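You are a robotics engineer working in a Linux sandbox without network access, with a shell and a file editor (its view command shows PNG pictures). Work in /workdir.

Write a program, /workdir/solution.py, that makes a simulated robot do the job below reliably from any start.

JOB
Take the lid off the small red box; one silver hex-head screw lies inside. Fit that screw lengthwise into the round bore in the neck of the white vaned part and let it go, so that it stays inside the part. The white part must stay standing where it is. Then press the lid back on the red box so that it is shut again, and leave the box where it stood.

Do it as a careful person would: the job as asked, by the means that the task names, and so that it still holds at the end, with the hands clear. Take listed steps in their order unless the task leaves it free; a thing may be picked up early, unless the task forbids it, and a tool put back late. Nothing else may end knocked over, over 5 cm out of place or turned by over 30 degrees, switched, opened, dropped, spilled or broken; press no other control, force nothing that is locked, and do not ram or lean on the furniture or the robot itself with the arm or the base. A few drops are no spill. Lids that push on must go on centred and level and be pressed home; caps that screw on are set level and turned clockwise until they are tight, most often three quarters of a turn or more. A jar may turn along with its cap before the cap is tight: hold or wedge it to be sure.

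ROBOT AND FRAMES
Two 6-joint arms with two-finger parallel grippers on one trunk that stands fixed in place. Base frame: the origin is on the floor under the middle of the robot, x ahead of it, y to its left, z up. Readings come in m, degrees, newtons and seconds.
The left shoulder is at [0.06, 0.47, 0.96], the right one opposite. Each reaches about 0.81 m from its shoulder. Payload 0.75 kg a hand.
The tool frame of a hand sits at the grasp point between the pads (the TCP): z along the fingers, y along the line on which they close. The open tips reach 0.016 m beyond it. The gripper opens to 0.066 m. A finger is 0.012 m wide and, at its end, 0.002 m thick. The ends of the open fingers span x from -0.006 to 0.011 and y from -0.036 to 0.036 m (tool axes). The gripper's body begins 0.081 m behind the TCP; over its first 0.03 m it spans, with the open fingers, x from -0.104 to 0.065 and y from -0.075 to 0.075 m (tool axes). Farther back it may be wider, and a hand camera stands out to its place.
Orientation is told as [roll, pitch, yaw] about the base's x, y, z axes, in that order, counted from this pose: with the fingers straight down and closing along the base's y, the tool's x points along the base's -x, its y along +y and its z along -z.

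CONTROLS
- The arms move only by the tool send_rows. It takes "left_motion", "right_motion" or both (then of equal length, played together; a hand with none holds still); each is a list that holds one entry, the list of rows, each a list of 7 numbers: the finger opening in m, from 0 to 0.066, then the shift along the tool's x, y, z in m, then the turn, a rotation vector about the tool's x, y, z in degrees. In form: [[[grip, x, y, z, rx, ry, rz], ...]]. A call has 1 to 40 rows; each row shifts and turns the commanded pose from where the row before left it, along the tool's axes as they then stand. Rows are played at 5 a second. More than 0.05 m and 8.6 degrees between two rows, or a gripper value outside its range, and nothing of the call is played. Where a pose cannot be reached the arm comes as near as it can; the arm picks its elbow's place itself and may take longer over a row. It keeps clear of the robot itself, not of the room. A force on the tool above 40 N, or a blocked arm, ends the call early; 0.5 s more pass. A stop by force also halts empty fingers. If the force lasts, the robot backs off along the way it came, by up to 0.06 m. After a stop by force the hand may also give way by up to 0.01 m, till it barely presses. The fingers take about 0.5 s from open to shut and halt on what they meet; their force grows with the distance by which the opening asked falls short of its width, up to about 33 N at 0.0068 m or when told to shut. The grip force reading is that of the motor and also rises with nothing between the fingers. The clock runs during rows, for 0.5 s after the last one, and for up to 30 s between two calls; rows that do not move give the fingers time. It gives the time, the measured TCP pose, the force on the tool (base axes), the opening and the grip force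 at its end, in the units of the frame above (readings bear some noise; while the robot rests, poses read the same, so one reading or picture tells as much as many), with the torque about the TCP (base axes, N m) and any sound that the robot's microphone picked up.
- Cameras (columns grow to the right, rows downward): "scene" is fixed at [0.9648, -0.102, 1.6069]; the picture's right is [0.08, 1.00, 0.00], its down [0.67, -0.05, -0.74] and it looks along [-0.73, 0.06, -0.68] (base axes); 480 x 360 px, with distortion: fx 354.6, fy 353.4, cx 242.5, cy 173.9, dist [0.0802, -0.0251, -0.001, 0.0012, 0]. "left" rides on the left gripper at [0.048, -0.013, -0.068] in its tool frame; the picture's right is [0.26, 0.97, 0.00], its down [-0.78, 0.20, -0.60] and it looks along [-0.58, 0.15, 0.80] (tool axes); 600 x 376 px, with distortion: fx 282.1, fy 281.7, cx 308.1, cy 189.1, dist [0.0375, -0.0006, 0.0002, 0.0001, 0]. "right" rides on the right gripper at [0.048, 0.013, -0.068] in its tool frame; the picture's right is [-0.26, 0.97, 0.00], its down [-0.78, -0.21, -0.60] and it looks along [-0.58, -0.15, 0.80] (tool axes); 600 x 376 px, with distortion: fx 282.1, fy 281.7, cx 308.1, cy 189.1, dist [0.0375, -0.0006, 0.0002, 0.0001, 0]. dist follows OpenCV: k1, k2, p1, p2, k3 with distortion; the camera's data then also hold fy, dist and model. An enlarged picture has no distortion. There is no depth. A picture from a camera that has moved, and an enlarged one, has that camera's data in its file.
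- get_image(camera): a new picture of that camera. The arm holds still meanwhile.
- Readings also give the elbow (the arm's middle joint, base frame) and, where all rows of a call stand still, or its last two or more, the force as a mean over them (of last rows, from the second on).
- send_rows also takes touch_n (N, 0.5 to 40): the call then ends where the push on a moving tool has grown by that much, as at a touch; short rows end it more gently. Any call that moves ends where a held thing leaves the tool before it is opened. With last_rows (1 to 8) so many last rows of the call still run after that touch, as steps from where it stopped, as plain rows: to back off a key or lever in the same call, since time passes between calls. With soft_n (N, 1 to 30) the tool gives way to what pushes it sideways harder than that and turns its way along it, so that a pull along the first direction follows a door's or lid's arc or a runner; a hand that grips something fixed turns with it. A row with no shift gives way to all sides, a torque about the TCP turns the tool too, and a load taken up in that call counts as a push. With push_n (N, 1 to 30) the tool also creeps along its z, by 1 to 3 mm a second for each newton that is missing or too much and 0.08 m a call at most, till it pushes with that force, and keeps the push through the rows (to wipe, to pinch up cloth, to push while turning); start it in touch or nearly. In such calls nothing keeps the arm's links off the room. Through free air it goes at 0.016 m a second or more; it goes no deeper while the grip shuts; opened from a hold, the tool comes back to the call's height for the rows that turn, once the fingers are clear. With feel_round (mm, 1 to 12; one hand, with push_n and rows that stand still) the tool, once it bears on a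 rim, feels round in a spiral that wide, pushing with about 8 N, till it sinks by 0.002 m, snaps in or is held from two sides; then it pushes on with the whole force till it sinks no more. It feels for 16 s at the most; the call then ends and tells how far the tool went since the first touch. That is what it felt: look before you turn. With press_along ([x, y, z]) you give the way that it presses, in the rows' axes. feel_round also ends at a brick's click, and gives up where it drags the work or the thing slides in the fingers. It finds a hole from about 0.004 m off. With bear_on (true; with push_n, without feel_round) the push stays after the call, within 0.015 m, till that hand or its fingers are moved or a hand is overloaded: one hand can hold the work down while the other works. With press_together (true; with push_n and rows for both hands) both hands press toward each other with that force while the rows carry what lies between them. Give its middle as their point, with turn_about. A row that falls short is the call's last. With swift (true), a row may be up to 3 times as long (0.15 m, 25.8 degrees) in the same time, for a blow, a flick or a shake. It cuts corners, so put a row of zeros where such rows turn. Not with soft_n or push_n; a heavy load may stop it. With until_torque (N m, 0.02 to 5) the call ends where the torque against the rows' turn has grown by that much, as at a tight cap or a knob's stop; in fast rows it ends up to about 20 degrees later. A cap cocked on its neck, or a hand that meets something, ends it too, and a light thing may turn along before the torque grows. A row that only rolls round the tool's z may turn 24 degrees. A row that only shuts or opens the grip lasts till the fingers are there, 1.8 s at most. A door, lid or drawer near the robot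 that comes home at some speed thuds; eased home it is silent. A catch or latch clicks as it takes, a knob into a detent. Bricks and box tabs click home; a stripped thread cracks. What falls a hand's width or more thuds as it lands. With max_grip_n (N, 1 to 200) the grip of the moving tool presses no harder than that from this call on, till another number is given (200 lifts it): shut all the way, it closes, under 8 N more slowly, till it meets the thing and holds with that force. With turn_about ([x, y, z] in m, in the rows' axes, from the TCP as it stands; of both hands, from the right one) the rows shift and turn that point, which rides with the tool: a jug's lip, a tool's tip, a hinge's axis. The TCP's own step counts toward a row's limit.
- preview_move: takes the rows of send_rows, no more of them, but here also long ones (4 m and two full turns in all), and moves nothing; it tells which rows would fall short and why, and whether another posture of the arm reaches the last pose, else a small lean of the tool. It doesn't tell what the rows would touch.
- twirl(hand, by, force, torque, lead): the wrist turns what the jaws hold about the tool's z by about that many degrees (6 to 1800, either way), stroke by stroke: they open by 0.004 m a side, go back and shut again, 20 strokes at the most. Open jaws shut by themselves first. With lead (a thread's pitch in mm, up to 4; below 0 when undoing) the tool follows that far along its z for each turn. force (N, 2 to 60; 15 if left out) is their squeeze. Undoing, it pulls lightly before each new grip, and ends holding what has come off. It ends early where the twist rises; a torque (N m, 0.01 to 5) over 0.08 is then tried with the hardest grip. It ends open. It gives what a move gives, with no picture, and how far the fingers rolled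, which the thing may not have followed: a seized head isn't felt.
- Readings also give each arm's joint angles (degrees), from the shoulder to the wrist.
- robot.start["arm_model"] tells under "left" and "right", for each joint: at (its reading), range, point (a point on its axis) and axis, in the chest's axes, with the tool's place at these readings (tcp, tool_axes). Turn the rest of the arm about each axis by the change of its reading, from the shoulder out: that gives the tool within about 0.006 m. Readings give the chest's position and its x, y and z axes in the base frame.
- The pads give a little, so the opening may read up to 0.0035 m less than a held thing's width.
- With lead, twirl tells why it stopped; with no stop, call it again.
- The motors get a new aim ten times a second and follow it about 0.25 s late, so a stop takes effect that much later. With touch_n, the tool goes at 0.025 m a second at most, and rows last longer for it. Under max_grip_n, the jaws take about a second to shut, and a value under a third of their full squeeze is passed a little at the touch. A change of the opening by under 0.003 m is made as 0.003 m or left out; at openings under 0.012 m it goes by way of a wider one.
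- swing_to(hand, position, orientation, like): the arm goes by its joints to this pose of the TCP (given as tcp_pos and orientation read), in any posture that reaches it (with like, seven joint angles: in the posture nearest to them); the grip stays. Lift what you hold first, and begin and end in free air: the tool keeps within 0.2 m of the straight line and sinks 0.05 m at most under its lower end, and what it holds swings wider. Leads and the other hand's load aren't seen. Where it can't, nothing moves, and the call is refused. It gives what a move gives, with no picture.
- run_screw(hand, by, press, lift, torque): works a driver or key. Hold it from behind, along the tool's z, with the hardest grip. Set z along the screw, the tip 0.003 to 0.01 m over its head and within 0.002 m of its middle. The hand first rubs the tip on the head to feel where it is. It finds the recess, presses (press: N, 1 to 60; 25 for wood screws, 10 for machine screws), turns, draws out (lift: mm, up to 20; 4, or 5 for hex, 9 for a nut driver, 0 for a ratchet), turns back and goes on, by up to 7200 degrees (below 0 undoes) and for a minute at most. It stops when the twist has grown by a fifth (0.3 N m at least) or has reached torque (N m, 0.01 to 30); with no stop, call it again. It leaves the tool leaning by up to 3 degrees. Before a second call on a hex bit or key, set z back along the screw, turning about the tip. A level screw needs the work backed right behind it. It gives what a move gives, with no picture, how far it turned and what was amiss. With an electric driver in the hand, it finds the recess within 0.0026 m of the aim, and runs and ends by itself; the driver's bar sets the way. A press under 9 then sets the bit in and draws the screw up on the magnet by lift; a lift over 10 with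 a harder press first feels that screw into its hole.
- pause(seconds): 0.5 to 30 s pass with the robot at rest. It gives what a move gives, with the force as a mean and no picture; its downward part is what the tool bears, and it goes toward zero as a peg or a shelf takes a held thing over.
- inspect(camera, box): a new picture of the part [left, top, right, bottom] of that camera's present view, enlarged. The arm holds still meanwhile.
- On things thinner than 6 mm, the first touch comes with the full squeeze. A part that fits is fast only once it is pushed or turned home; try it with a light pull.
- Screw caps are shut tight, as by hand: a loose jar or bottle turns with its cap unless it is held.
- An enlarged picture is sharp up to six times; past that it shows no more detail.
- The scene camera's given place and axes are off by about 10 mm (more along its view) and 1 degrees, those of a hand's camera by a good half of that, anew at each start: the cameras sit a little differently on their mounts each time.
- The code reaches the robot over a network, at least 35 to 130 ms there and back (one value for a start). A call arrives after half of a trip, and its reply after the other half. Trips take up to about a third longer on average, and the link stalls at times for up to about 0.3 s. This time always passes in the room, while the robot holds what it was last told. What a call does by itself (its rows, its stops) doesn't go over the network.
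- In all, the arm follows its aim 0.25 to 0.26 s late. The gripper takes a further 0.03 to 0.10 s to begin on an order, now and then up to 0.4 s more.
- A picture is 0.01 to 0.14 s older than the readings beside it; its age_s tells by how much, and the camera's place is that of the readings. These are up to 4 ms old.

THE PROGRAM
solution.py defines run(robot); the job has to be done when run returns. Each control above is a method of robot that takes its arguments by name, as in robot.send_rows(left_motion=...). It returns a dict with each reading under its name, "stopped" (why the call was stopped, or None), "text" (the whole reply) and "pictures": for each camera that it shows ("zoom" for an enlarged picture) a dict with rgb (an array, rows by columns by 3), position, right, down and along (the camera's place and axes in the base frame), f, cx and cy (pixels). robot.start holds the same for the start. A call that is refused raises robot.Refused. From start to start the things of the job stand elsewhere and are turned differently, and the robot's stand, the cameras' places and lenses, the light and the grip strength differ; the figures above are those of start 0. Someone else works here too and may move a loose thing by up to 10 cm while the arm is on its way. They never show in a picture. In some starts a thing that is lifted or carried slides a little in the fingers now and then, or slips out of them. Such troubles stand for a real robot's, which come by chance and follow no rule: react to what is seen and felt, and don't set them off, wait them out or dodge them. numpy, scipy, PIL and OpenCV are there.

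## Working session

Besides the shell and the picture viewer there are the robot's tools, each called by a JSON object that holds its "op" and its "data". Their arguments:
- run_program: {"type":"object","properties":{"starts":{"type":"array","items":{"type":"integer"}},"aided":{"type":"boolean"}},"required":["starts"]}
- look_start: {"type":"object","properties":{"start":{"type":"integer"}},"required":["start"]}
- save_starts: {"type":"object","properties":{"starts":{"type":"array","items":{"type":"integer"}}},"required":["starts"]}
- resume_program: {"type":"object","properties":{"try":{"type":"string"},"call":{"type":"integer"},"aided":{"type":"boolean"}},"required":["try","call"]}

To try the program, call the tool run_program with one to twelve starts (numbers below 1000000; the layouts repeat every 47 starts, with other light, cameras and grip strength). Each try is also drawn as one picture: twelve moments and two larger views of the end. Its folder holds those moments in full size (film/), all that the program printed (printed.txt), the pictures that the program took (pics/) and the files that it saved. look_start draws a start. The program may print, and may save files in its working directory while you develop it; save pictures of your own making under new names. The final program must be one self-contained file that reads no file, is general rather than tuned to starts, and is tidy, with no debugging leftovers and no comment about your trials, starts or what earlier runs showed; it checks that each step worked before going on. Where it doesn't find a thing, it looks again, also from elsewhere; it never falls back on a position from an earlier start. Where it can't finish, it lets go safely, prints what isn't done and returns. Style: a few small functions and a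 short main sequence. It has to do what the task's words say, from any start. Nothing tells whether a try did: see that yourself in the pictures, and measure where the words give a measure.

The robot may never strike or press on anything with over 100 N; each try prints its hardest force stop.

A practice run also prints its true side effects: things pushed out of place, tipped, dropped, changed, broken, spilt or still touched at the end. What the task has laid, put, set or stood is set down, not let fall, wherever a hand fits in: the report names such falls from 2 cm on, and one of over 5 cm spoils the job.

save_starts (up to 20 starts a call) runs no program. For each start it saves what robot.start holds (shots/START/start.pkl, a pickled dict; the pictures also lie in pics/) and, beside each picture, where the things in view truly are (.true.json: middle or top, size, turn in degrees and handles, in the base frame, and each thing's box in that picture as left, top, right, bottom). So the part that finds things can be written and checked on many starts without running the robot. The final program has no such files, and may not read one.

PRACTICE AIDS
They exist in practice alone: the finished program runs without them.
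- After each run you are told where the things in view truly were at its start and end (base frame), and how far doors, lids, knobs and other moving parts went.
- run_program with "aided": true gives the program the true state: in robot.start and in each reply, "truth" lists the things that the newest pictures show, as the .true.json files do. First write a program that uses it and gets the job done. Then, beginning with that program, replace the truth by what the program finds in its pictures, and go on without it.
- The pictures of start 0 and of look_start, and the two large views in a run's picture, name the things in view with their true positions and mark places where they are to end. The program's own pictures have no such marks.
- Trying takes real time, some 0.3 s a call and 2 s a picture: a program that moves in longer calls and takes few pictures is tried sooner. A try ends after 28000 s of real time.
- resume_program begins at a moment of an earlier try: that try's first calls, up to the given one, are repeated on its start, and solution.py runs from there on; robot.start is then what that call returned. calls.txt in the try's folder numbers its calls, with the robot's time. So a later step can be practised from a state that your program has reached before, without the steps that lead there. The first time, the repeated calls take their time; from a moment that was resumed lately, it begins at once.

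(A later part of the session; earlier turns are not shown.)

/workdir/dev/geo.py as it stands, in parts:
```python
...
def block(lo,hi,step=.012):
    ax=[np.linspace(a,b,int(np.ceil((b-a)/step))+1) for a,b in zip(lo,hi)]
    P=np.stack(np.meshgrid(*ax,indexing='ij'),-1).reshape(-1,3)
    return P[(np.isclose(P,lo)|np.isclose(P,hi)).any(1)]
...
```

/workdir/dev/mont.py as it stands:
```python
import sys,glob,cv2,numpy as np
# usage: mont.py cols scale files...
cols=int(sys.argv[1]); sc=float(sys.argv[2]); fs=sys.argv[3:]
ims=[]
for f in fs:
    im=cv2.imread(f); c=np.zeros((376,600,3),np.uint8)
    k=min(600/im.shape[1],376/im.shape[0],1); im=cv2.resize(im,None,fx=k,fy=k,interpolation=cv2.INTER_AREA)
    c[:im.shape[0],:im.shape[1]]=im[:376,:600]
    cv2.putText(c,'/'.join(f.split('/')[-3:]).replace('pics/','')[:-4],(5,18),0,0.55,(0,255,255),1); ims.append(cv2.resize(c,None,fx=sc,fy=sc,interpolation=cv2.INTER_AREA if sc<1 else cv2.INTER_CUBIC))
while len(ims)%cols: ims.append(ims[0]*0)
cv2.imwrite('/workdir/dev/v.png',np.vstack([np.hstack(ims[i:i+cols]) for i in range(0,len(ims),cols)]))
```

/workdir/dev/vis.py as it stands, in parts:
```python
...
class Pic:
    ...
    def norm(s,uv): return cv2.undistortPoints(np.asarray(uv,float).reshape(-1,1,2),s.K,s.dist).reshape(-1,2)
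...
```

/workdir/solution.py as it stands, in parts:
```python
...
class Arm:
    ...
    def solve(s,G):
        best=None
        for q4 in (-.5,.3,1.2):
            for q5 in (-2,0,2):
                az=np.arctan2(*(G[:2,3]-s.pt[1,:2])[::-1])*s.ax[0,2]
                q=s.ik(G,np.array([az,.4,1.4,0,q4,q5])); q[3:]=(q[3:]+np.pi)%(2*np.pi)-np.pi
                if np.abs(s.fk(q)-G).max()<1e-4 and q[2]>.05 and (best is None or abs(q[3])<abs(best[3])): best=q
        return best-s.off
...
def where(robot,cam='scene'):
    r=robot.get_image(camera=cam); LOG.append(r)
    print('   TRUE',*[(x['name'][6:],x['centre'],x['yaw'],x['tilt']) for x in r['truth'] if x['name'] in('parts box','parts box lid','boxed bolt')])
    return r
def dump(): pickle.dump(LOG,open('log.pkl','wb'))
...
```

```bash
cd /workdir; mkdir -p dev/src; cat > dev/src/a_base.py <<'E'
"""Open the red box, drop its screw into the bore of the white part, and shut the box again."""
from itertools import product

import cv2
import numpy as np
from numpy.linalg import inv, norm
from scipy.ndimage import map_coordinates
from scipy.optimize import least_squares
from scipy.spatial import cKDTree
from scipy.spatial.transform import Rotation

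TABLE = 0.78                          # height of the bench; all lengths in m
BOX = np.array([0.0375, 0.055, 0.045])    # half width, half length, height
LID = np.array([0.0395, 0.057, 0.003])
HANDLE = np.array([0.005, 0.025, 0.020])
FLOOR, WALL = 0.004, 0.003            # thickness of the box's floor and walls
SCREW, HEAD = 0.058, 0.017            # the screw's length, and its head across the flats
PART_TOP, NECK, BORE = TABLE + 0.16, 0.025, 0.018
OPEN = 0.066
TIP = np.array([0.003, 0.0, 0.016])   # middle of the fingertips in the tool frame
X, Y, Z = np.eye(3)
DOWN = np.diag([-1.0, 1.0, -1.0])     # the tool's axes with the fingers straight down

# How far each joint trails its command when it turns up or down, and its stiffness in N m/rad.
LAG_UP = np.radians([0.17, 0.6, 0.55, 0.3, 0.35, 0.25])
LAG_DOWN = np.radians([-0.15, -1.6, -0.62, -0.3, -0.38, -0.25])
SAG, FRICTION = (LAG_UP + LAG_DOWN) / 2, (LAG_UP - LAG_DOWN) / 2
STIFFNESS = np.degrees([2.9, 4.3, 4.5, 1.05, 0.95, 1.0])


class Trouble(Exception):
    """A step did not work out; it may be tried again."""


# ---------------------------------------------------------------- geometry

def frame(rotation=np.eye(3), position=(0, 0, 0)):
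    pose = np.eye(4)
    pose[:3, :3], pose[:3, 3] = rotation, position
    return pose


def turn(axis, degrees):
    return cv2.Rodrigues(np.radians(degrees) * np.asarray(axis, float))[0]


def spin(rotation):
    return Rotation.from_matrix(rotation).as_rotvec()


def shifted(pose, by):
    return frame(pose[:3, :3], pose[:3, 3] + by)


def apply(pose, points):
    return np.asarray(points) @ pose[:3, :3].T + pose[:3, 3]


def standing(x, y, yaw=0.0, z=TABLE):
    return frame(turn(Z, yaw), (x, y, z))


def yaw_of(pose):
    return np.degrees(np.arctan2(pose[1, 0], pose[0, 0]))


def distance(a, b):
    return norm(a[:3, 3] - b[:3, 3])


def pointing(azimuth, lean, roll=0.0):
    """Tool axes with the fingers leaning out of the vertical toward an azimuth."""
    return turn(Z, azimuth) @ turn(Y, -lean) @ DOWN @ turn(Z, roll)


def tip_at(rotation, point):
    return frame(rotation, point - rotation @ TIP)


def between(a, b, share):
    w = spin(a[:3, :3].T @ b[:3, :3])
    return frame(a[:3, :3] @ cv2.Rodrigues(w * share)[0], a[:3, 3] + share * (b[:3, 3] - a[:3, 3]))


def steps(a, b, length, degrees):
    angle = np.degrees(norm(spin(a[:3, :3].T @ b[:3, :3])))
    n = int(max(distance(a, b) / length, angle / degrees)) + 1
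    return [between(a, b, (i + 1) / n) for i in range(n)]


# ---------------------------------------------------------------- the arms

class Hand:
    """One arm. q is what its motors read; pose is where the tool truly is, once calibrated."""

    def __init__(self, robot, name):
        self.robot, self.name = robot, name
        model, joints = robot.start["arm_model"][name], [0, 1, 3, 4, 5, 6]
        chest = frame(np.transpose(robot.start["chest axes"]), robot.start["chest position"])
        self.points = apply(chest, np.array(model["point"])[joints])
        axes = np.array(model["axis"])[joints] @ chest[:3, :3].T
        self.axes = axes / norm(axes, axis=1, keepdims=True)
        self.twists = np.zeros((6, 4, 4))
        self.twists[:, :3, :3] = np.cross(np.eye(3), self.axes[:, None])
        self.twists[:, :3, 3] = np.cross(self.points, self.axes)
        self.rest = np.radians(model["at"])[joints]
        self.limits = np.radians(model["range"])[joints]
        self.tool = chest @ frame(Rotation.from_matrix(np.transpose(model["tool_axes"])).as_matrix(), model["tcp"])
        self.side = np.sign(self.points[1, 1])
        self.error = np.zeros(6)
        self.read(robot.start)
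        self.aim, self.grip = self.fk(self.q), self.width
        self.mount = inv(self.aim) @ camera_pose(robot.start["pictures"][name])
        self.camera = self.mount

    def links(self, q):
        a = (q - self.rest)[:, None, None]
        links = np.eye(4) + np.sin(a) * self.twists + (1 - np.cos(a)) * (self.twists @ self.twists)
        for i in range(1, 6):
            links[i] = links[i - 1] @ links[i]
        return links

    def fk(self, q):
        return self.links(q)[5] @ self.tool

    def pivots(self, q):
        links = self.links(q)
        rotate = lambda v: np.einsum("nij,nj->ni", links[:, :3, :3], v)
        return rotate(self.points) + links[:, :3, 3], rotate(self.axes)

    def jacobian(self, q, point):
        points, axes = self.pivots(q)
        return np.vstack([np.cross(axes, point - points).T, axes.T])

    def ik(self, goal, q):
        for _ in range(40):
            pose = self.fk(q)
            miss = np.r_[goal[:3, 3] - pose[:3, 3], spin(goal[:3, :3] @ pose[:3, :3].T)]
            if norm(miss) < 1e-5:
                break
            J = self.jacobian(q, pose[:3, 3])
            step = np.linalg.solve(J.T @ J + 1e-5 * np.eye(6), J.T @ miss)
            q = q + step * min(1, 0.4 / np.abs(step).max())
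        return q

    def reaches(self, goal):
        return 0.25 < norm(goal[:3, 3] - 0.2 * goal[:3, 2] - self.points[1]) < 0.592

    def azimuth(self, point):
        return np.degrees(np.arctan2(point[1] - self.points[1, 1], point[0] - self.points[1, 0]))

    def posture(self, goal):
        """True joint angles for a pose, elbow up and forearm little rolled; None if there are none."""
        if not self.reaches(goal):
            return None
        base = np.radians(self.azimuth(goal[:3, 3] - 0.2 * goal[:3, 2])) * self.axes[0, 2]
        for bend, roll in product((1.0, -0.5), (0, 2, -2)):
            q = self.ik(goal, np.array([base, 0.4, 1.4, 0, bend, roll]))
            if np.cos(q[3]) < 0:
                q[3:] = q[3] + np.pi, -q[4], q[5] + np.pi
            q = (q + np.pi) % (2 * np.pi) - np.pi
            if np.abs(self.fk(q) - goal).max() < 1e-3 and q[2] > 0.3:
                return q if np.all(q > self.limits[:, 0] + 0.1) and np.all(q < self.limits[:, 1] - 0.1) else None
        return None

    def read(self, reply):
        value = lambda key: reply[f"{self.name}_{key}"]
        rotation = Rotation.from_euler("xyz", value("orientation"), degrees=True).as_matrix() @ DOWN
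        self.q = self.ik(frame(rotation, value("tcp_pos")), np.radians(np.delete(value("joint angles"), 2)))
        self.width = value("width")

    @property
    def pose(self):
        return self.fk(self.q + self.error)

    @property
    def command(self):
        return self.ik(self.aim, self.q)

    def rows(self, path):
        """Rows that lead the commanded pose along a path of joint angles."""
        rows = []
        for q in path:
            for pose in steps(self.aim, self.fk(q), 0.045, 8):
                step, self.aim = inv(self.aim) @ pose, pose
                rows.append([self.grip, *step[:3, 3].tolist(), *np.degrees(spin(step[:3, :3])).tolist()])
        return rows

    def play(self, path, **options):
        return play({self: path}, **options)

    def move(self, goal, step=0.02, trim=0):
        """Go straight to a pose, leading each joint by its lag; then trim what is left, so many times."""
        q, lag, path = self.q, self.command - self.q, []
        for pose in steps(self.pose, goal, step, 250 * step):
            last, q = q, self.ik(pose, q + self.error) - self.error
            share = np.clip(np.abs(q - last) / 7e-4, 0, 1)
            lag = lag + share * (np.where(q > last, LAG_UP, LAG_DOWN) - lag)
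            path.append(q + lag)
        self.play(path)
        for _ in range(trim):
            if distance(self.pose, goal) < 0.0007:
                break
            miss, lag = q - self.q, self.command - self.q
            lead = np.where(miss > 0, np.maximum(lag, 0.8 * LAG_UP), np.minimum(lag, 0.8 * LAG_DOWN))
            self.play([np.where(np.abs(miss) > 5e-4, q + lead, self.q + lag)])

    def swing(self, posture):
        """Go by the joints to a posture."""
        start, end = self.command, posture - self.error
        end = end + np.where(end > self.q, LAG_UP, LAG_DOWN)
        self.play(np.linspace(start, end, int(np.abs(end - start).sum() / 0.12) + 2)[1:])

    def relax(self):
        self.play([self.q + SAG])

    def jaws(self, width):
        self.grip = float(width)
        self.play([self.command])

    def look(self):
        return View(self.robot.get_image(camera=self.name)["pictures"][self.name], self)


def play(paths, **options):
    """Play a path on each given hand, together; gives the sounds heard. A stop is a Trouble."""
    rows = {hand: hand.rows(path) for hand, path in paths.items()}
    count, heard = max(map(len, rows.values())), ""
    for hand in rows:
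        rows[hand] += [[hand.grip] + [0.0] * 6] * (count - len(rows[hand]))
    for first in range(0, count, 40):
        reply = hand.robot.send_rows(**{f"{h.name}_motion": [r[first:first + 40]] for h, r in rows.items()}, **options)
        heard += " ".join(line for line in reply["text"].splitlines() if "heard" in line)
        for hand in rows:
            hand.read(reply)
            hand.aim = hand.fk(hand.q) if reply["stopped"] else hand.aim
        if reply["stopped"]:
            raise Trouble(reply["stopped"])
    return heard


# ---------------------------------------------------------------- pictures

def camera_pose(picture):
    axes = np.transpose([picture["right"], picture["down"], picture["along"]])
    return frame(Rotation.from_matrix(axes).as_matrix(), picture["position"])


class View:
    """A hand camera's picture, freed of distortion, with the joint angles at which it was taken."""

    def __init__(self, picture, hand):
        f = picture["f"]
        self.K = np.array([[f, 0, picture["cx"]], [0, picture.get("fy", f), picture["cy"]], [0, 0, 1]])
        self.rgb = cv2.undistort(picture["rgb"], self.K, np.array(picture.get("dist", [0.0] * 5))).astype(np.float32)
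        self.hand, self.width = hand, hand.width
        self.q = hand.ik(camera_pose(picture) @ inv(hand.mount), hand.q)

    @property
    def pose(self):
        return self.hand.fk(self.q + self.hand.error) @ self.hand.camera

    def project(self, points, pose=None):
        p = apply(inv(self.pose if pose is None else pose), points) @ self.K.T
        return p[..., :2] / np.maximum(p[..., 2:], 0.005)

    def onto(self, pixels, z):
        """Where the rays of these pixels meet the level plane at height z."""
        pose = self.pose
        rays = np.c_[pixels, np.ones(len(pixels))] @ (pose[:3, :3] @ inv(self.K)).T
        return pose[:3, 3] + rays * (z - pose[2, 3]) / np.minimum(rays[:, 2:], -1e-3)

E
cat > dev/src/c_room.py <<'E'

# ---------------------------------------------------------------- keeping clear

def shell(low, high, gap=0.012):
    """Points over the faces of a block."""
    axes = [np.linspace(a, b, int((b - a) / gap) + 2) for a, b in zip(low, high)]
    points = np.array(list(product(*axes)))
    return points[(np.isclose(points, low) | np.isclose(points, high)).any(1)]


def finger_points(width, sides=(1, -1)):
    z, knots = np.arange(0.016, -0.076, -0.005), [-0.075, -0.047, -0.03, -0.01, 0.016]
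    xs = [np.interp(z, knots, v) for v in ([-0.02, -0.03, -0.021, -0.012, -0.003], [0.02, 0.03, 0.021, 0.014, 0.008])]
    ys = [np.interp(z, knots, v) + width / 2 for v in ([0.007, 0.006, 0.004, 0.002, 0], [0.027, 0.027, 0.022, 0.013, 0.002])]
    return np.vstack([np.c_[x, side * y, z] for x, y, side in product(xs, ys, sides)])


GRIPPER = np.vstack([shell([-0.02, -0.075, -0.098], [0.02, 0.075, -0.075]),
                     shell([-0.105, -0.025, -0.137], [-0.058, 0.025, -0.093]),
                     shell([0.042, -0.03, -0.092], [0.065, 0.03, -0.062]),
                     shell([-0.038, -0.033, -0.23], [0.033, 0.033, -0.09], 0.018)])


def hand_points(pose, width):
    return apply(pose, np.vstack([finger_points(width), GRIPPER]))


def outside(excess):
    """Signed distance from a solid, given how far each point lies beyond each of its faces."""
    return norm(np.maximum(excess, 0), axis=1) + np.minimum(excess.max(1), 0)


def from_block(points, pose, size):
    p = apply(inv(pose), points)
    return outside(np.c_[np.abs(p[:, :2]) - size[:2], p[:, 2] - size[2], -p[:, 2]]).min()


def from_parts(points, parts):
    """Clearance from the vaned parts, each a wide foot and a narrow neck."""
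    return min([outside(np.c_[norm(points[:, :2] - xy, axis=1) - radius, points[:, 2] - top]).min()
                for xy in parts for radius, top in ((0.05, TABLE + 0.09), (NECK + 0.003, PART_TOP))], default=1)


def from_room(points):
    """Clearance from the bench, and from what hangs over its far side."""
    return min((points[:, 2] - TABLE).min(), np.max([0.52, 0.10, 1.08] - -points * -1, axis=1).min())


def view_pose(hand, rotation, target, length):
    """The pose from which the camera sees a target at this distance, just ahead of the fingertips."""
    ray = turn(Y, -20) @ Z
    return frame(rotation, target - rotation @ (hand.camera[:3, 3] * [1, 0, 1] + length * ray))

E
cat > dev/src/t_collect.py <<'E'
import pickle
np.set_printoptions(precision=2,suppress=True,linewidth=200)
def run(robot):
    hands=[Hand(robot,n) for n in('left','right')]; D=[]
    def shot(h,tag):
        r=robot.get_image(camera=h.name); D.append(dict(hand=h.name,tag=tag,pic=r['pictures'][h.name],q=h.q,width=h.width,truth=r['truth'],lag=h.command-h.q)); return r['truth']
    TH={}
    for h in hands:
        G=frame(pointing(0,0),(.28,.3*h.side,1.13))
        r=robot.swing_to(hand=h.name,position=G[:3,3].tolist(),orientation=[0,0,0],like=np.insert(np.degrees(h.posture(G)),2,0).tolist()); q0=h.q; h.read(r); h.aim=G
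        print(h.name,'swing_to lag',np.degrees(h.command-h.q),np.sign(h.q-q0),r['text'][:0])
    for h in hands:
        for y,lean in((.3,0),(.3,22),(.1,22),(.1,0)):
            q0=h.q; h.swing(h.posture(frame(pointing(0,lean),(.30+lean*.002,y*h.side,1.11)))); print('   lag',np.degrees(h.command-h.q),np.sign(h.q-q0))
            for t in shot(h,'survey'): TH[t['name'],tuple(np.round(t['centre'],2))]=t
        h.swing(h.posture(frame(pointing(0,0),(.28,.3*h.side,1.11))))
    parts=[np.array(t['centre'][:2]) for t in TH.values() if t['name'] in('calibration master','swirler casting')]
    c=np.array([t['centre'] for t in TH.values() if t['name']=='parts box'][-1])+[0,0,.01]
    for h in hands:
        C=[]
        for az,lean,roll,L in product((-40,0,40),(0,20,40,60),(-60,0,60),(.19,.25)):
            G=view_pose(h,pointing(h.azimuth(c)+az,lean,roll),c,L)
            if not h.reaches(G): continue
            P=hand_points(G,OPEN)
            if min(from_room(P),from_parts(P,parts),from_block(P,standing(*c[:2]),[.06,.06,.065]))<.035: continue
            q=h.posture(G)
            if q is not None: C.append(q)
        chosen=[]
        print(h.name,len(C))
        for i in range(5):
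            if not C: break
            q=max(C,key=lambda q:min([norm((q-p)*[3,3,3,1,1,1]) for p in chosen],default=q[4])); chosen.append(q)
        home=h.q+h.error
        for q in chosen:
            clear=lambda a,b:min(min(from_room(P),from_parts(P,parts)) for P in(hand_points(h.fk(x),OPEN) for x in np.linspace(a,b,15)))
            if clear(h.q,q)<.025: h.swing(home)
            print('  ',np.degrees(q).round(),clear(h.q,q))
            if clear(h.q,q)<.025: continue
            h.swing(q); shot(h,'box')
        h.swing(home)
    st={k:v for k,v in robot.start.items()}
    pickle.dump((st,D),open('data.pkl','wb'))
E
sed -i 's/np.max(\[0.52, 0.10, 1.08\] - -points \* -1, axis=1)/np.max([0.52, 0.10, 1.08] - points, axis=1)/' dev/src/c_room.py
cat dev/src/a_base.py dev/src/c_room.py dev/src/t_collect.py > solution.py; python3 -c "
import pickle
st=pickle.load(open('shots/1/start.pkl','rb')); print([k for k in st], st['chest axes'])
import numpy as np
for s in range(60):
    st=pickle.load(open(f'shots/{s}/start.pkl','rb')); print(np.round(st['left_tcp_pos'],2),np.round(st['right_tcp_pos'],2),end=' | ')
"
```

```text
['stopped', 'text', 'time_s', 'left_tcp_pos', 'left_orientation', 'left_contact_force', 'left_wrist_torque', 'left_width', 'left_grip_force', 'left_joint angles', 'left_elbow', 'right_tcp_pos', 'right_orientation', 'right_contact_force', 'right_wrist_torque', 'right_width', 'right_grip_force', 'right_joint angles', 'right_elbow', 'chest position', 'chest axes', 'pictures', 'arm_model'] [[1.0, -0.0002, 0.0], [0.0002, 1.0, 0.0], [0.0, 0.0, 1.0]]
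[0.28 0.21 1.13] [ 0.3  -0.47  1.16] | [0.27 0.1  1.13] [ 0.26 -0.13  1.13] | [0.39 0.41 1.13] [ 0.3  -0.47  1.16] | [0.3  0.47 1.17] [ 0.31 -0.36  1.18] | [0.27 0.12 1.13] [ 0.27 -0.11  1.13] | [0.37 0.37 1.13] [ 0.3  -0.47  1.16] | [0.26 0.12 1.13] [ 0.27 -0.11  1.13] | [0.3  0.47 1.16] [ 0.29 -0.3   1.16] | [0.26 0.12 1.13] [ 0.27 -0.11  1.13] | [0.27 0.11 1.13] [ 0.27 -0.11  1.13] | [0.3  0.19 1.13] [ 0.27 -0.1   1.13] | [0.27 0.11 1.13] [ 0.26 -0.12  1.13] | [0.29 0.06 1.13] [ 0.28 -0.22  1.13] | [0.28 0.08 1.13] [ 0.29 -0.2   1.13] | [0.3  0.18 1.13] [ 0.28 -0.08  1.12] | [0.27 0.1  1.13] [ 0.26 -0.13  1.15] | [0.26 0.13 1.13] [ 0.27 -0.1   1.13] | [0.28 0.09 1.13] [ 0.3  -0.19  1.13] | [0.3  0.19 1.13] [ 0.28 -0.06  1.13] | [0.3  0.47 1.16] [ 0.28 -0.21  1.15] | [0.28 0.07 1.13] [ 0.26 -0.13  1.13] | [0.26 0.13 1.13] [ 0.27 -0.09  1.13] | [0.4  0.47 1.12] [ 0.31 -0.29  1.13] | [0.27 0.12 1.13] [ 0.27 -0.11  1.13] | [0.29 0.21 1.13] [ 0.28 -0.08  1.13] | [0.4  0.47 1.12] [ 0.3  -0.29  1.13] | [0.28 0.08 1.13] [ 0.3  -0.19  1.13] | [0.27 0.09 1.13] [ 0.26 -0.13  1.13] | [0.29 0.2  1.13] [ 0.28 -0.06  1.13] | [0.28 0.08 1.13] [ 0.27 -0.1   1.13] | [0.27 0.1  1.13] [ 0.26 -0.12  1.13] | [0.26 0.13 1.16] [ 0.29 -0.06  1.13] | [0.26 0.12 1.13] [ 0.31 -0.17  1.13] | [0.3  0.47 1.16] [ 0.27 -0.32  1.15] | [0.4  0.47 1.12] [ 0.31 -0.16  1.13] | [0.3  0.47 1.16] [ 0.29 -0.2   1.16] | [0.28 0.09 1.13] [ 0.27 -0.11  1.13] | [0.27 0.11 1.13] [ 0.26 -0.13  1.13] | [0.34 0.37 1.13] [ 0.3  -0.47  1.16] | [0.28 0.07 1.13] [ 0.29 -0.21  1.16] | [0.27 0.1  1.13] [ 0.27 -0.11  1.13] | [0.33 0.26 1.13] [ 0.3  -0.47  1.16] | [0.4  0.47 1.12] [ 0.35 -0.41  1.13] | [0.29 0.05 1.12] [ 0.27 -0.22  1.15] | [0.27 0.09 1.13] [ 0.31 -0.17  1.13] | [0.3  0.47 1.16] [ 0.27 -0.23  1.15] | [0.27 0.1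  1.13] [ 0.26 -0.13  1.15] | [0.27 0.23 1.16] [ 0.29 -0.04  1.13] | [0.27 0.11 1.13] [ 0.3  -0.19  1.13] | [0.31 0.28 1.17] [ 0.3  -0.47  1.16] | [0.4  0.47 1.12] [ 0.37 -0.38  1.13] | [0.27 0.11 1.13] [ 0.27 -0.12  1.13] | [0.32 0.27 1.13] [ 0.3  -0.47  1.16] | [0.27 0.11 1.13] [ 0.26 -0.13  1.13] | [0.4  0.47 1.12] [ 0.32 -0.37  1.13] | [0.28 0.09 1.13] [ 0.27 -0.11  1.13] | [0.28 0.08 1.13] [ 0.31 -0.17  1.13] | [0.3  0.18 1.13] [ 0.27 -0.1   1.13] | [0.27 0.11 1.13] [ 0.31 -0.18  1.13] | [0.29 0.05 1.13] [ 0.28 -0.21  1.17] | 
```

{"op": "run_program", "data": {"starts": [1,3], "aided": true}}

```text
start 1: the program ran to its end; ended at 177 s after 53 calls; force stops 0; side effects: none; picture: runs/020_start1/film.png
truly, at the start (base frame, m): parts box middle [0.38, -0.11, 0.802], turned -90.0 degrees; calibration master middle [0.433, 0.131, 0.86], turned 160.0 degrees; parts box lid middle [0.38, -0.11, 0.835], turned -90.0 degrees; wing nut middle [0.32, 0.24, 0.79], turned -90.0 degrees; swirler casting middle [0.56, -0.135, 0.86], turned 170.0 degrees; swirler casting middle [0.57, 0.005, 0.86], turned -170.0 degrees
truly, at the end (base frame, m): parts box middle [0.38, -0.11, 0.802], turned -90.0 degrees; calibration master middle [0.433, 0.131, 0.86], turned 160.0 degrees; wing nut middle [0.32, 0.24, 0.79], turned -90.0 degrees; parts box lid middle [0.38, -0.11, 0.835], turned -90.0 degrees; swirler casting middle [0.56, -0.135, 0.86], turned 170.0 degrees
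left swing_to lag [-0.24 -1.69  0.43  0.05 -0.3  -0.21] [-1. -1.  1. -1. -1. -1.] 
right swing_to lag [-0.1  -1.49  0.17 -0.1  -0.12 -0.01] [-1. -1.  1. -1. -1. -1.] 
   lag [-0.13  0.38 -0.07  0.2  -0.21 -0.15] [-1.  1.  1.  1. -1. -1.]
   lag [ 0.2  -1.5   0.22 -0.37 -0.6   0.15] [ 1. -1.  1. -1. -1.  1.]
   lag [-0.   -0.24 -0.99 -0.15  0.08 -0.11] [ 1.  1. -1. -1.  1.  1.]
   lag [-0.14 -0.41 -0.77  0.05  0.04 -0.2 ] [-1.  1. -1.  1.  1. -1.]
   lag [-0.11  0.21 -0.18 -0.15 -0.09 -0.18] [-1.  1.  1. -1. -1. -1.]
   lag [ 0.12 -1.54  0.2  -0.42 -0.64  0.34] [ 1. -1.  1. -1. -1.  1.]
   lag [-0.03  0.08 -1.19 -0.21  0.47  0.09] [ 1.  1. -1. -1.  1.  1.]
   lag [-0.16 -0.06 -1.04  0.32  0.49 -0.15] [-1.  1. -1.  1.  1. -1.]
left 24
   [ 50.  43.  45.  16.  79. -52.] 0.04551523228033438
   [ 67.  20. 124.  12. -24.  52.] 0.05733115874396244
   [ 82.  39.  66. -40.  60. 136.] 0.04497853871903168
   [ 57.  18. 101.   8.  21. -71.] 0.045224176807510674
   [ 86.  32. 100. -81.  53.  63.] 0.03842523161640521
right 50
   [  44.   27.   67.   -0.   86. -104.] 0.10057341847613888
   [ 92.  20. 129. -79.  61. 145.] 0.057314388778716974
   [  6.  21. 122.  76.  62. 162.] 0.061150576001047674
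   [ 40. -11. 140.  23.  13. -89.] 0.05284297546441352
   [  91.   21.  122.  -76.   62. -162.] 0.03717521019621861

start 3: the program ran to its end; ended at 167 s after 53 calls; force stops 0; side effects: none; picture: runs/020_start3/film.png
truly, at the start (base frame, m): parts box middle [0.48, -0.289, 0.802], turned -90.0 degrees; calibration master middle [0.512, 0.006, 0.86], turned -34.0 degrees; parts box lid middle [0.48, -0.289, 0.835], turned -90.0 degrees; green data cable middle [0.654, 0.291, 1.241]; grey trigger cable middle [0.654, 0.282, 1.27]; data plug middle [0.65, 0.226, 1.226], turned -120.0 degrees; trigger plug middle [0.659, 0.231, 1.268], turned -120.0 degrees
truly, at the end (base frame, m): parts box middle [0.48, -0.289, 0.802], turned -90.0 degrees; calibration master middle [0.512, 0.006, 0.86], turned -34.0 degrees; parts box lid middle [0.48, -0.289, 0.835], turned -90.0 degrees; green data cable middle [0.654, 0.291, 1.241]; data plug middle [0.65, 0.226, 1.226], turned -120.0 degrees; grey trigger cable middle [0.654, 0.282, 1.27]; trigger plug middle [0.659, 0.231, 1.268], turned -120.0 degrees; wing nut middle [0.42, 0.061, 0.79], turned -90.0 degrees; camera box data socket middle [0.679, 0.209, 1.226], slid to -0.0 (shut 0.0, open 0.0)
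truly, parts that move: camera box data socket slides from 0 (shut) to 0 (open) mm: -0 at the start, -0 to -0 on the way, -0 at the end; camera box trigger socket slides from 0 (shut) to 0 (open) mm: 0 at the start, 0 to 0 on the way, 0 at the end
left swing_to lag [ 0.06  0.19 -0.03  0.21 -0.07  0.1 ] [ 1.  1.  1. -1. -1.  1.] 
right swing_to lag [ 0.43 -1.46  0.24 -0.01 -0.28  0.34] [ 1. -1.  1.  1. -1.  1.] 
   lag [-0.41  0.19  0.19  0.16 -0.49 -0.43] [-1.  1.  1.  1. -1. -1.]
   lag [-0.03 -1.59  0.07 -0.07 -0.36 -0.  ] [ 1. -1.  1. -1. -1.  1.]
   lag [ 0.19  0.03 -1.15 -0.32  0.27  0.29] [ 1.  1. -1. -1.  1.  1.]
   lag [-0.18 -0.14 -0.91  0.46  0.41 -0.03] [-1.  1. -1.  1.  1. -1.]
   lag [-0.12  0.13 -0.03 -0.13 -0.31 -0.09] [-1.  1.  1. -1. -1. -1.]
   lag [ 0.33 -1.22  0.14 -0.49 -0.32  0.43] [ 1. -1.  1. -1. -1.  1.]
   lag [ 0.18  0.21 -1.54 -0.33  0.7   0.2 ] [ 1.  1. -1. -1.  1.  1.]
   lag [-0.01 -0.21 -1.06  0.09  0.64 -0.06] [-1.  1. -1.  1.  1. -1.]
left 3
   [ 58.  50.  65.  30.   6. -92.] 0.02635597877183236
   [ 65.  50.  65. -30.   6.  92.] 0.029906391933632957
   [61. 50. 69. -0.  1.  0.] 0.04761875910813411
   [ 65.  50.  65. -30.   6.  92.] 0.03759771844598736
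   [ 65.  50.  65. -30.   6.  92.] 0.04973356350139635
right 48
   [  19.   22.   75.   -0.   83. -105.] 0.14166074161267267
   [ 70.  19. 133. -77.  63. 148.] 0.05622061987218607
   [-22.  19. 125.  75.  63. 160.] 0.060497683785251
   [-21.  12. 140.  79.  61. -87.] 0.04925192570086856
   [  69.   19.  126.  -75.   63. -160.] 0.06049768377528453
```

```bash
cd /workdir; python3 dev/mont.py 4 0.62 $(ls runs/020_start1/pics/*.png | tail -18)
```

```text
(no output)
```

View /workdir/dev/v.png

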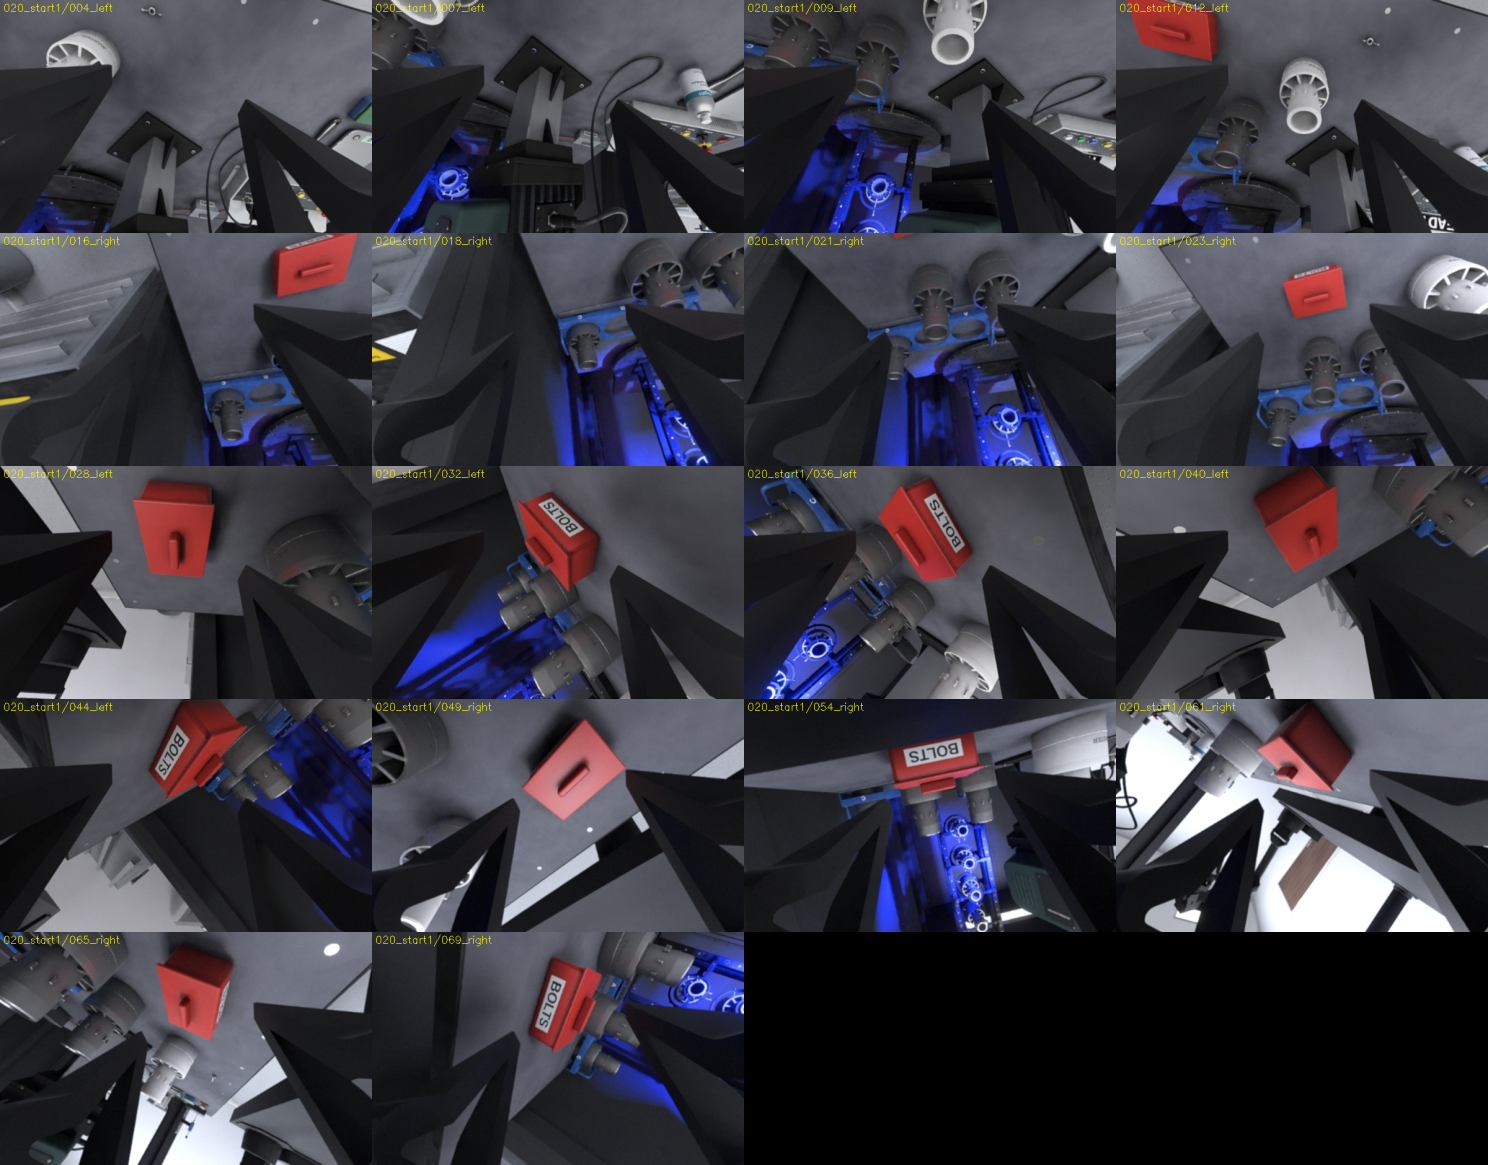

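```bash
cd /workdir; python3 dev/mont.py 3 0.82 runs/020_start3/pics/000_scene.png $(ls runs/020_start3/pics/*right.png | tail -9)
```

```text
(no output)
```

View /workdir/dev/v.png

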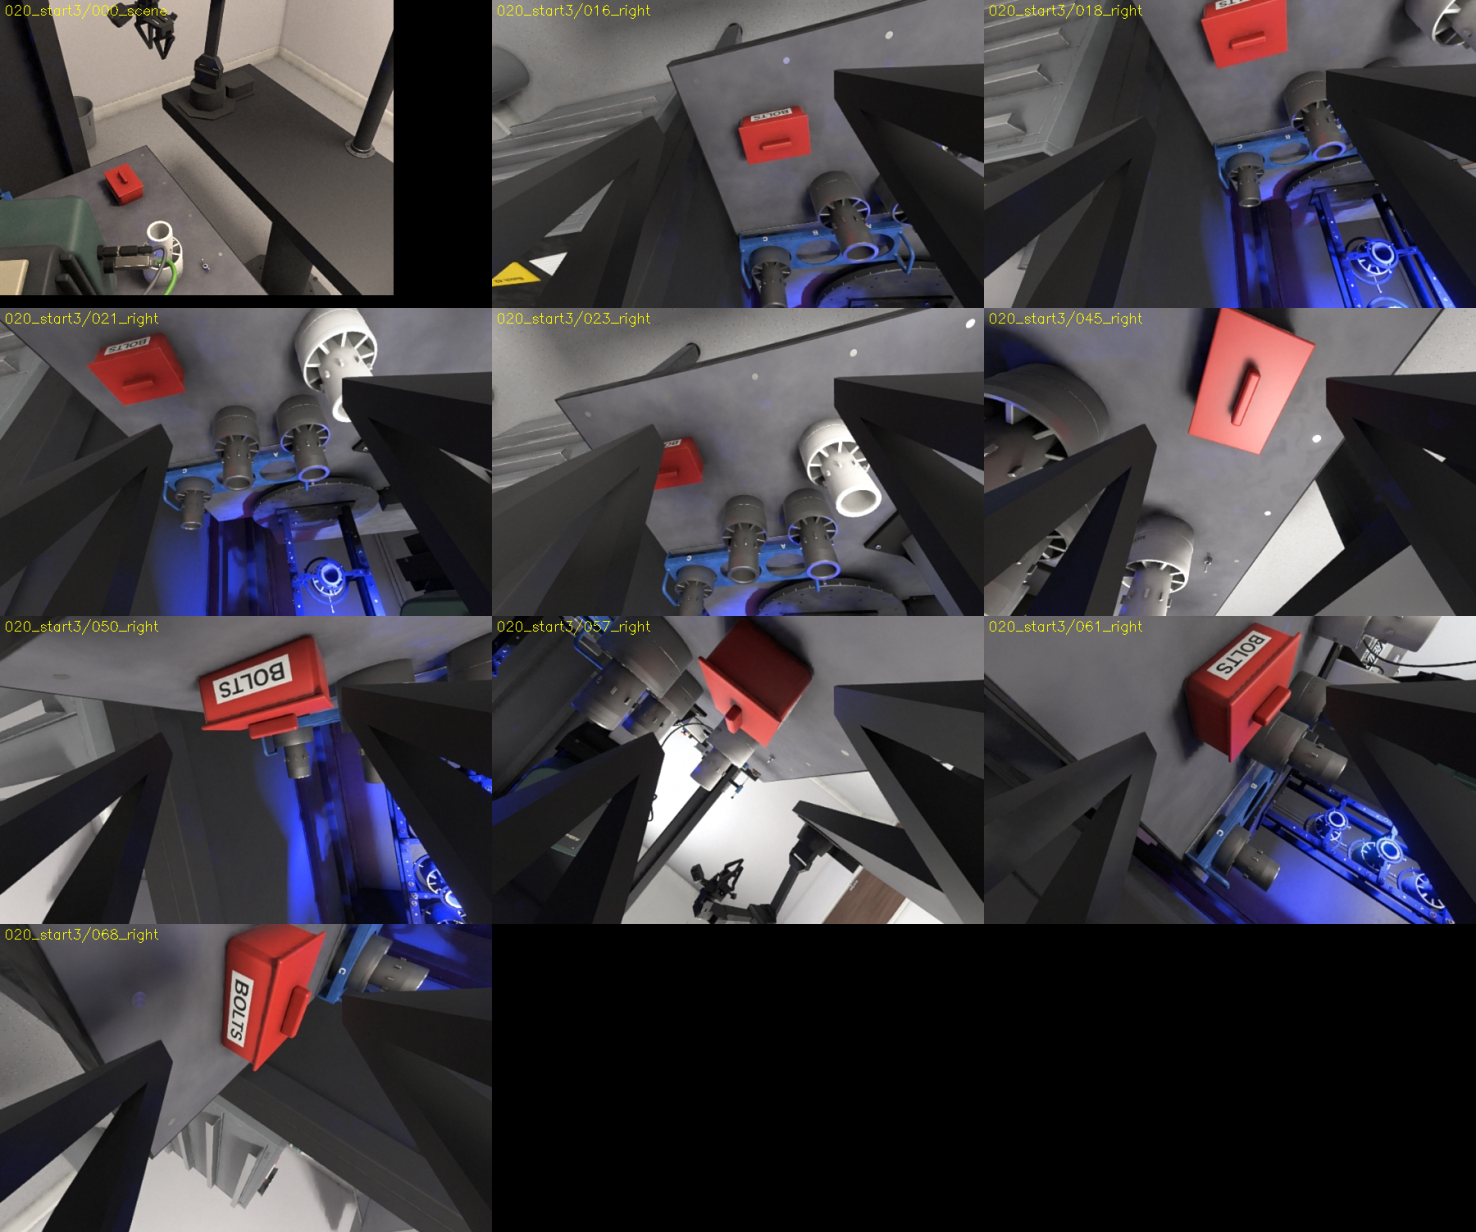

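```bash
cd /workdir; cat > dev/src/t_collect.py <<'E'
import pickle
np.set_printoptions(precision=2,suppress=True,linewidth=200)
def run(robot):
    hands=[Hand(robot,n) for n in('left','right')]; D=[]; LG=[]
    def shot(h,tag):
        r=robot.get_image(camera=h.name); D.append(dict(hand=h.name,tag=tag,pic=r['pictures'][h.name],q=h.q,width=h.width,truth=r['truth'])); return r['truth']
    def swing(h,q):
        q0=h.q; h.swing(q); LG.append((h.name,q0,h.q,h.command))
    TH={}; homes={}
    for h in hands:
        G=frame(pointing(0,0),(.27,.36*h.side,1.12)); homes[h]=h.posture(G)
        r=robot.swing_to(hand=h.name,position=G[:3,3].tolist(),orientation=[0,0,0],like=np.insert(np.degrees(h.posture(G)),2,0).tolist()); q0=h.q; h.read(r); h.aim=G
    for h in hands:
        for y in(.06,.19,.32):
            swing(h,h.posture(frame(pointing(0,0),(.28,y*h.side,1.09))))
            for t in shot(h,'survey'): TH[t['name'],tuple(np.round(t['centre'],2))]=t
    parts=[np.array(t['centre'][:2]) for t in TH.values() if t['name'] in('calibration master','swirler casting')]
    c=np.array([t['centre'] for t in TH.values() if t['name']=='parts box'][-1])+[0,0,.01]
    for h in hands:
      for tag,Ls,n in(('high',(.22,.26,.3,.35,.4),4),('low',(.15,.18),2)):
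        gap=(lambda P:min(from_room(P),P[:,2].min()-PART_TOP)) if tag=='high' else (lambda P:min(from_room(P),from_parts(P,parts),from_block(P,standing(*c[:2]),[.045,.06,.065])))
        C=[]
        for az,lean,roll in product((-30,0,30),(0,20,40,55),(-50,0,50)):
          for L in Ls:
            G=view_pose(h,pointing(h.azimuth(c)+az,lean,roll),c,L)
            if not h.reaches(G) or gap(hand_points(G,OPEN))<.03: continue
            q=h.posture(G)
            if q is not None and abs(q[4])>.25: C.append((q,L)); break
        chosen=[]
        for i in range(min(n,len(C))):
            q,L=max(C,key=lambda q:min([norm((q[0]-p)*[2,2,2,1,1,.5]) for p in chosen],default=0)-q[1]*8); chosen.append(q)
        print(h.name,tag,len(C))
        for q in chosen:
            clear=lambda a,b:min(gap(hand_points(h.fk(x),OPEN)) for x in np.linspace(a,b,15))
            if clear(h.q,q)<.02: swing(h,homes[h])
            if clear(h.q,q)<.02: print('skip'); continue
            swing(h,q); t=shot(h,tag); c=np.array(([x['centre'] for x in t if x['name']=='parts box']+[c-[0,0,.01]])[0])+[0,0,.01]
      swing(h,homes[h])
    pickle.dump((dict(robot.start),D,LG),open('data.pkl','wb'))
E
cat dev/src/a_base.py dev/src/c_room.py dev/src/t_collect.py > solution.py
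```

```text
(no output)
```

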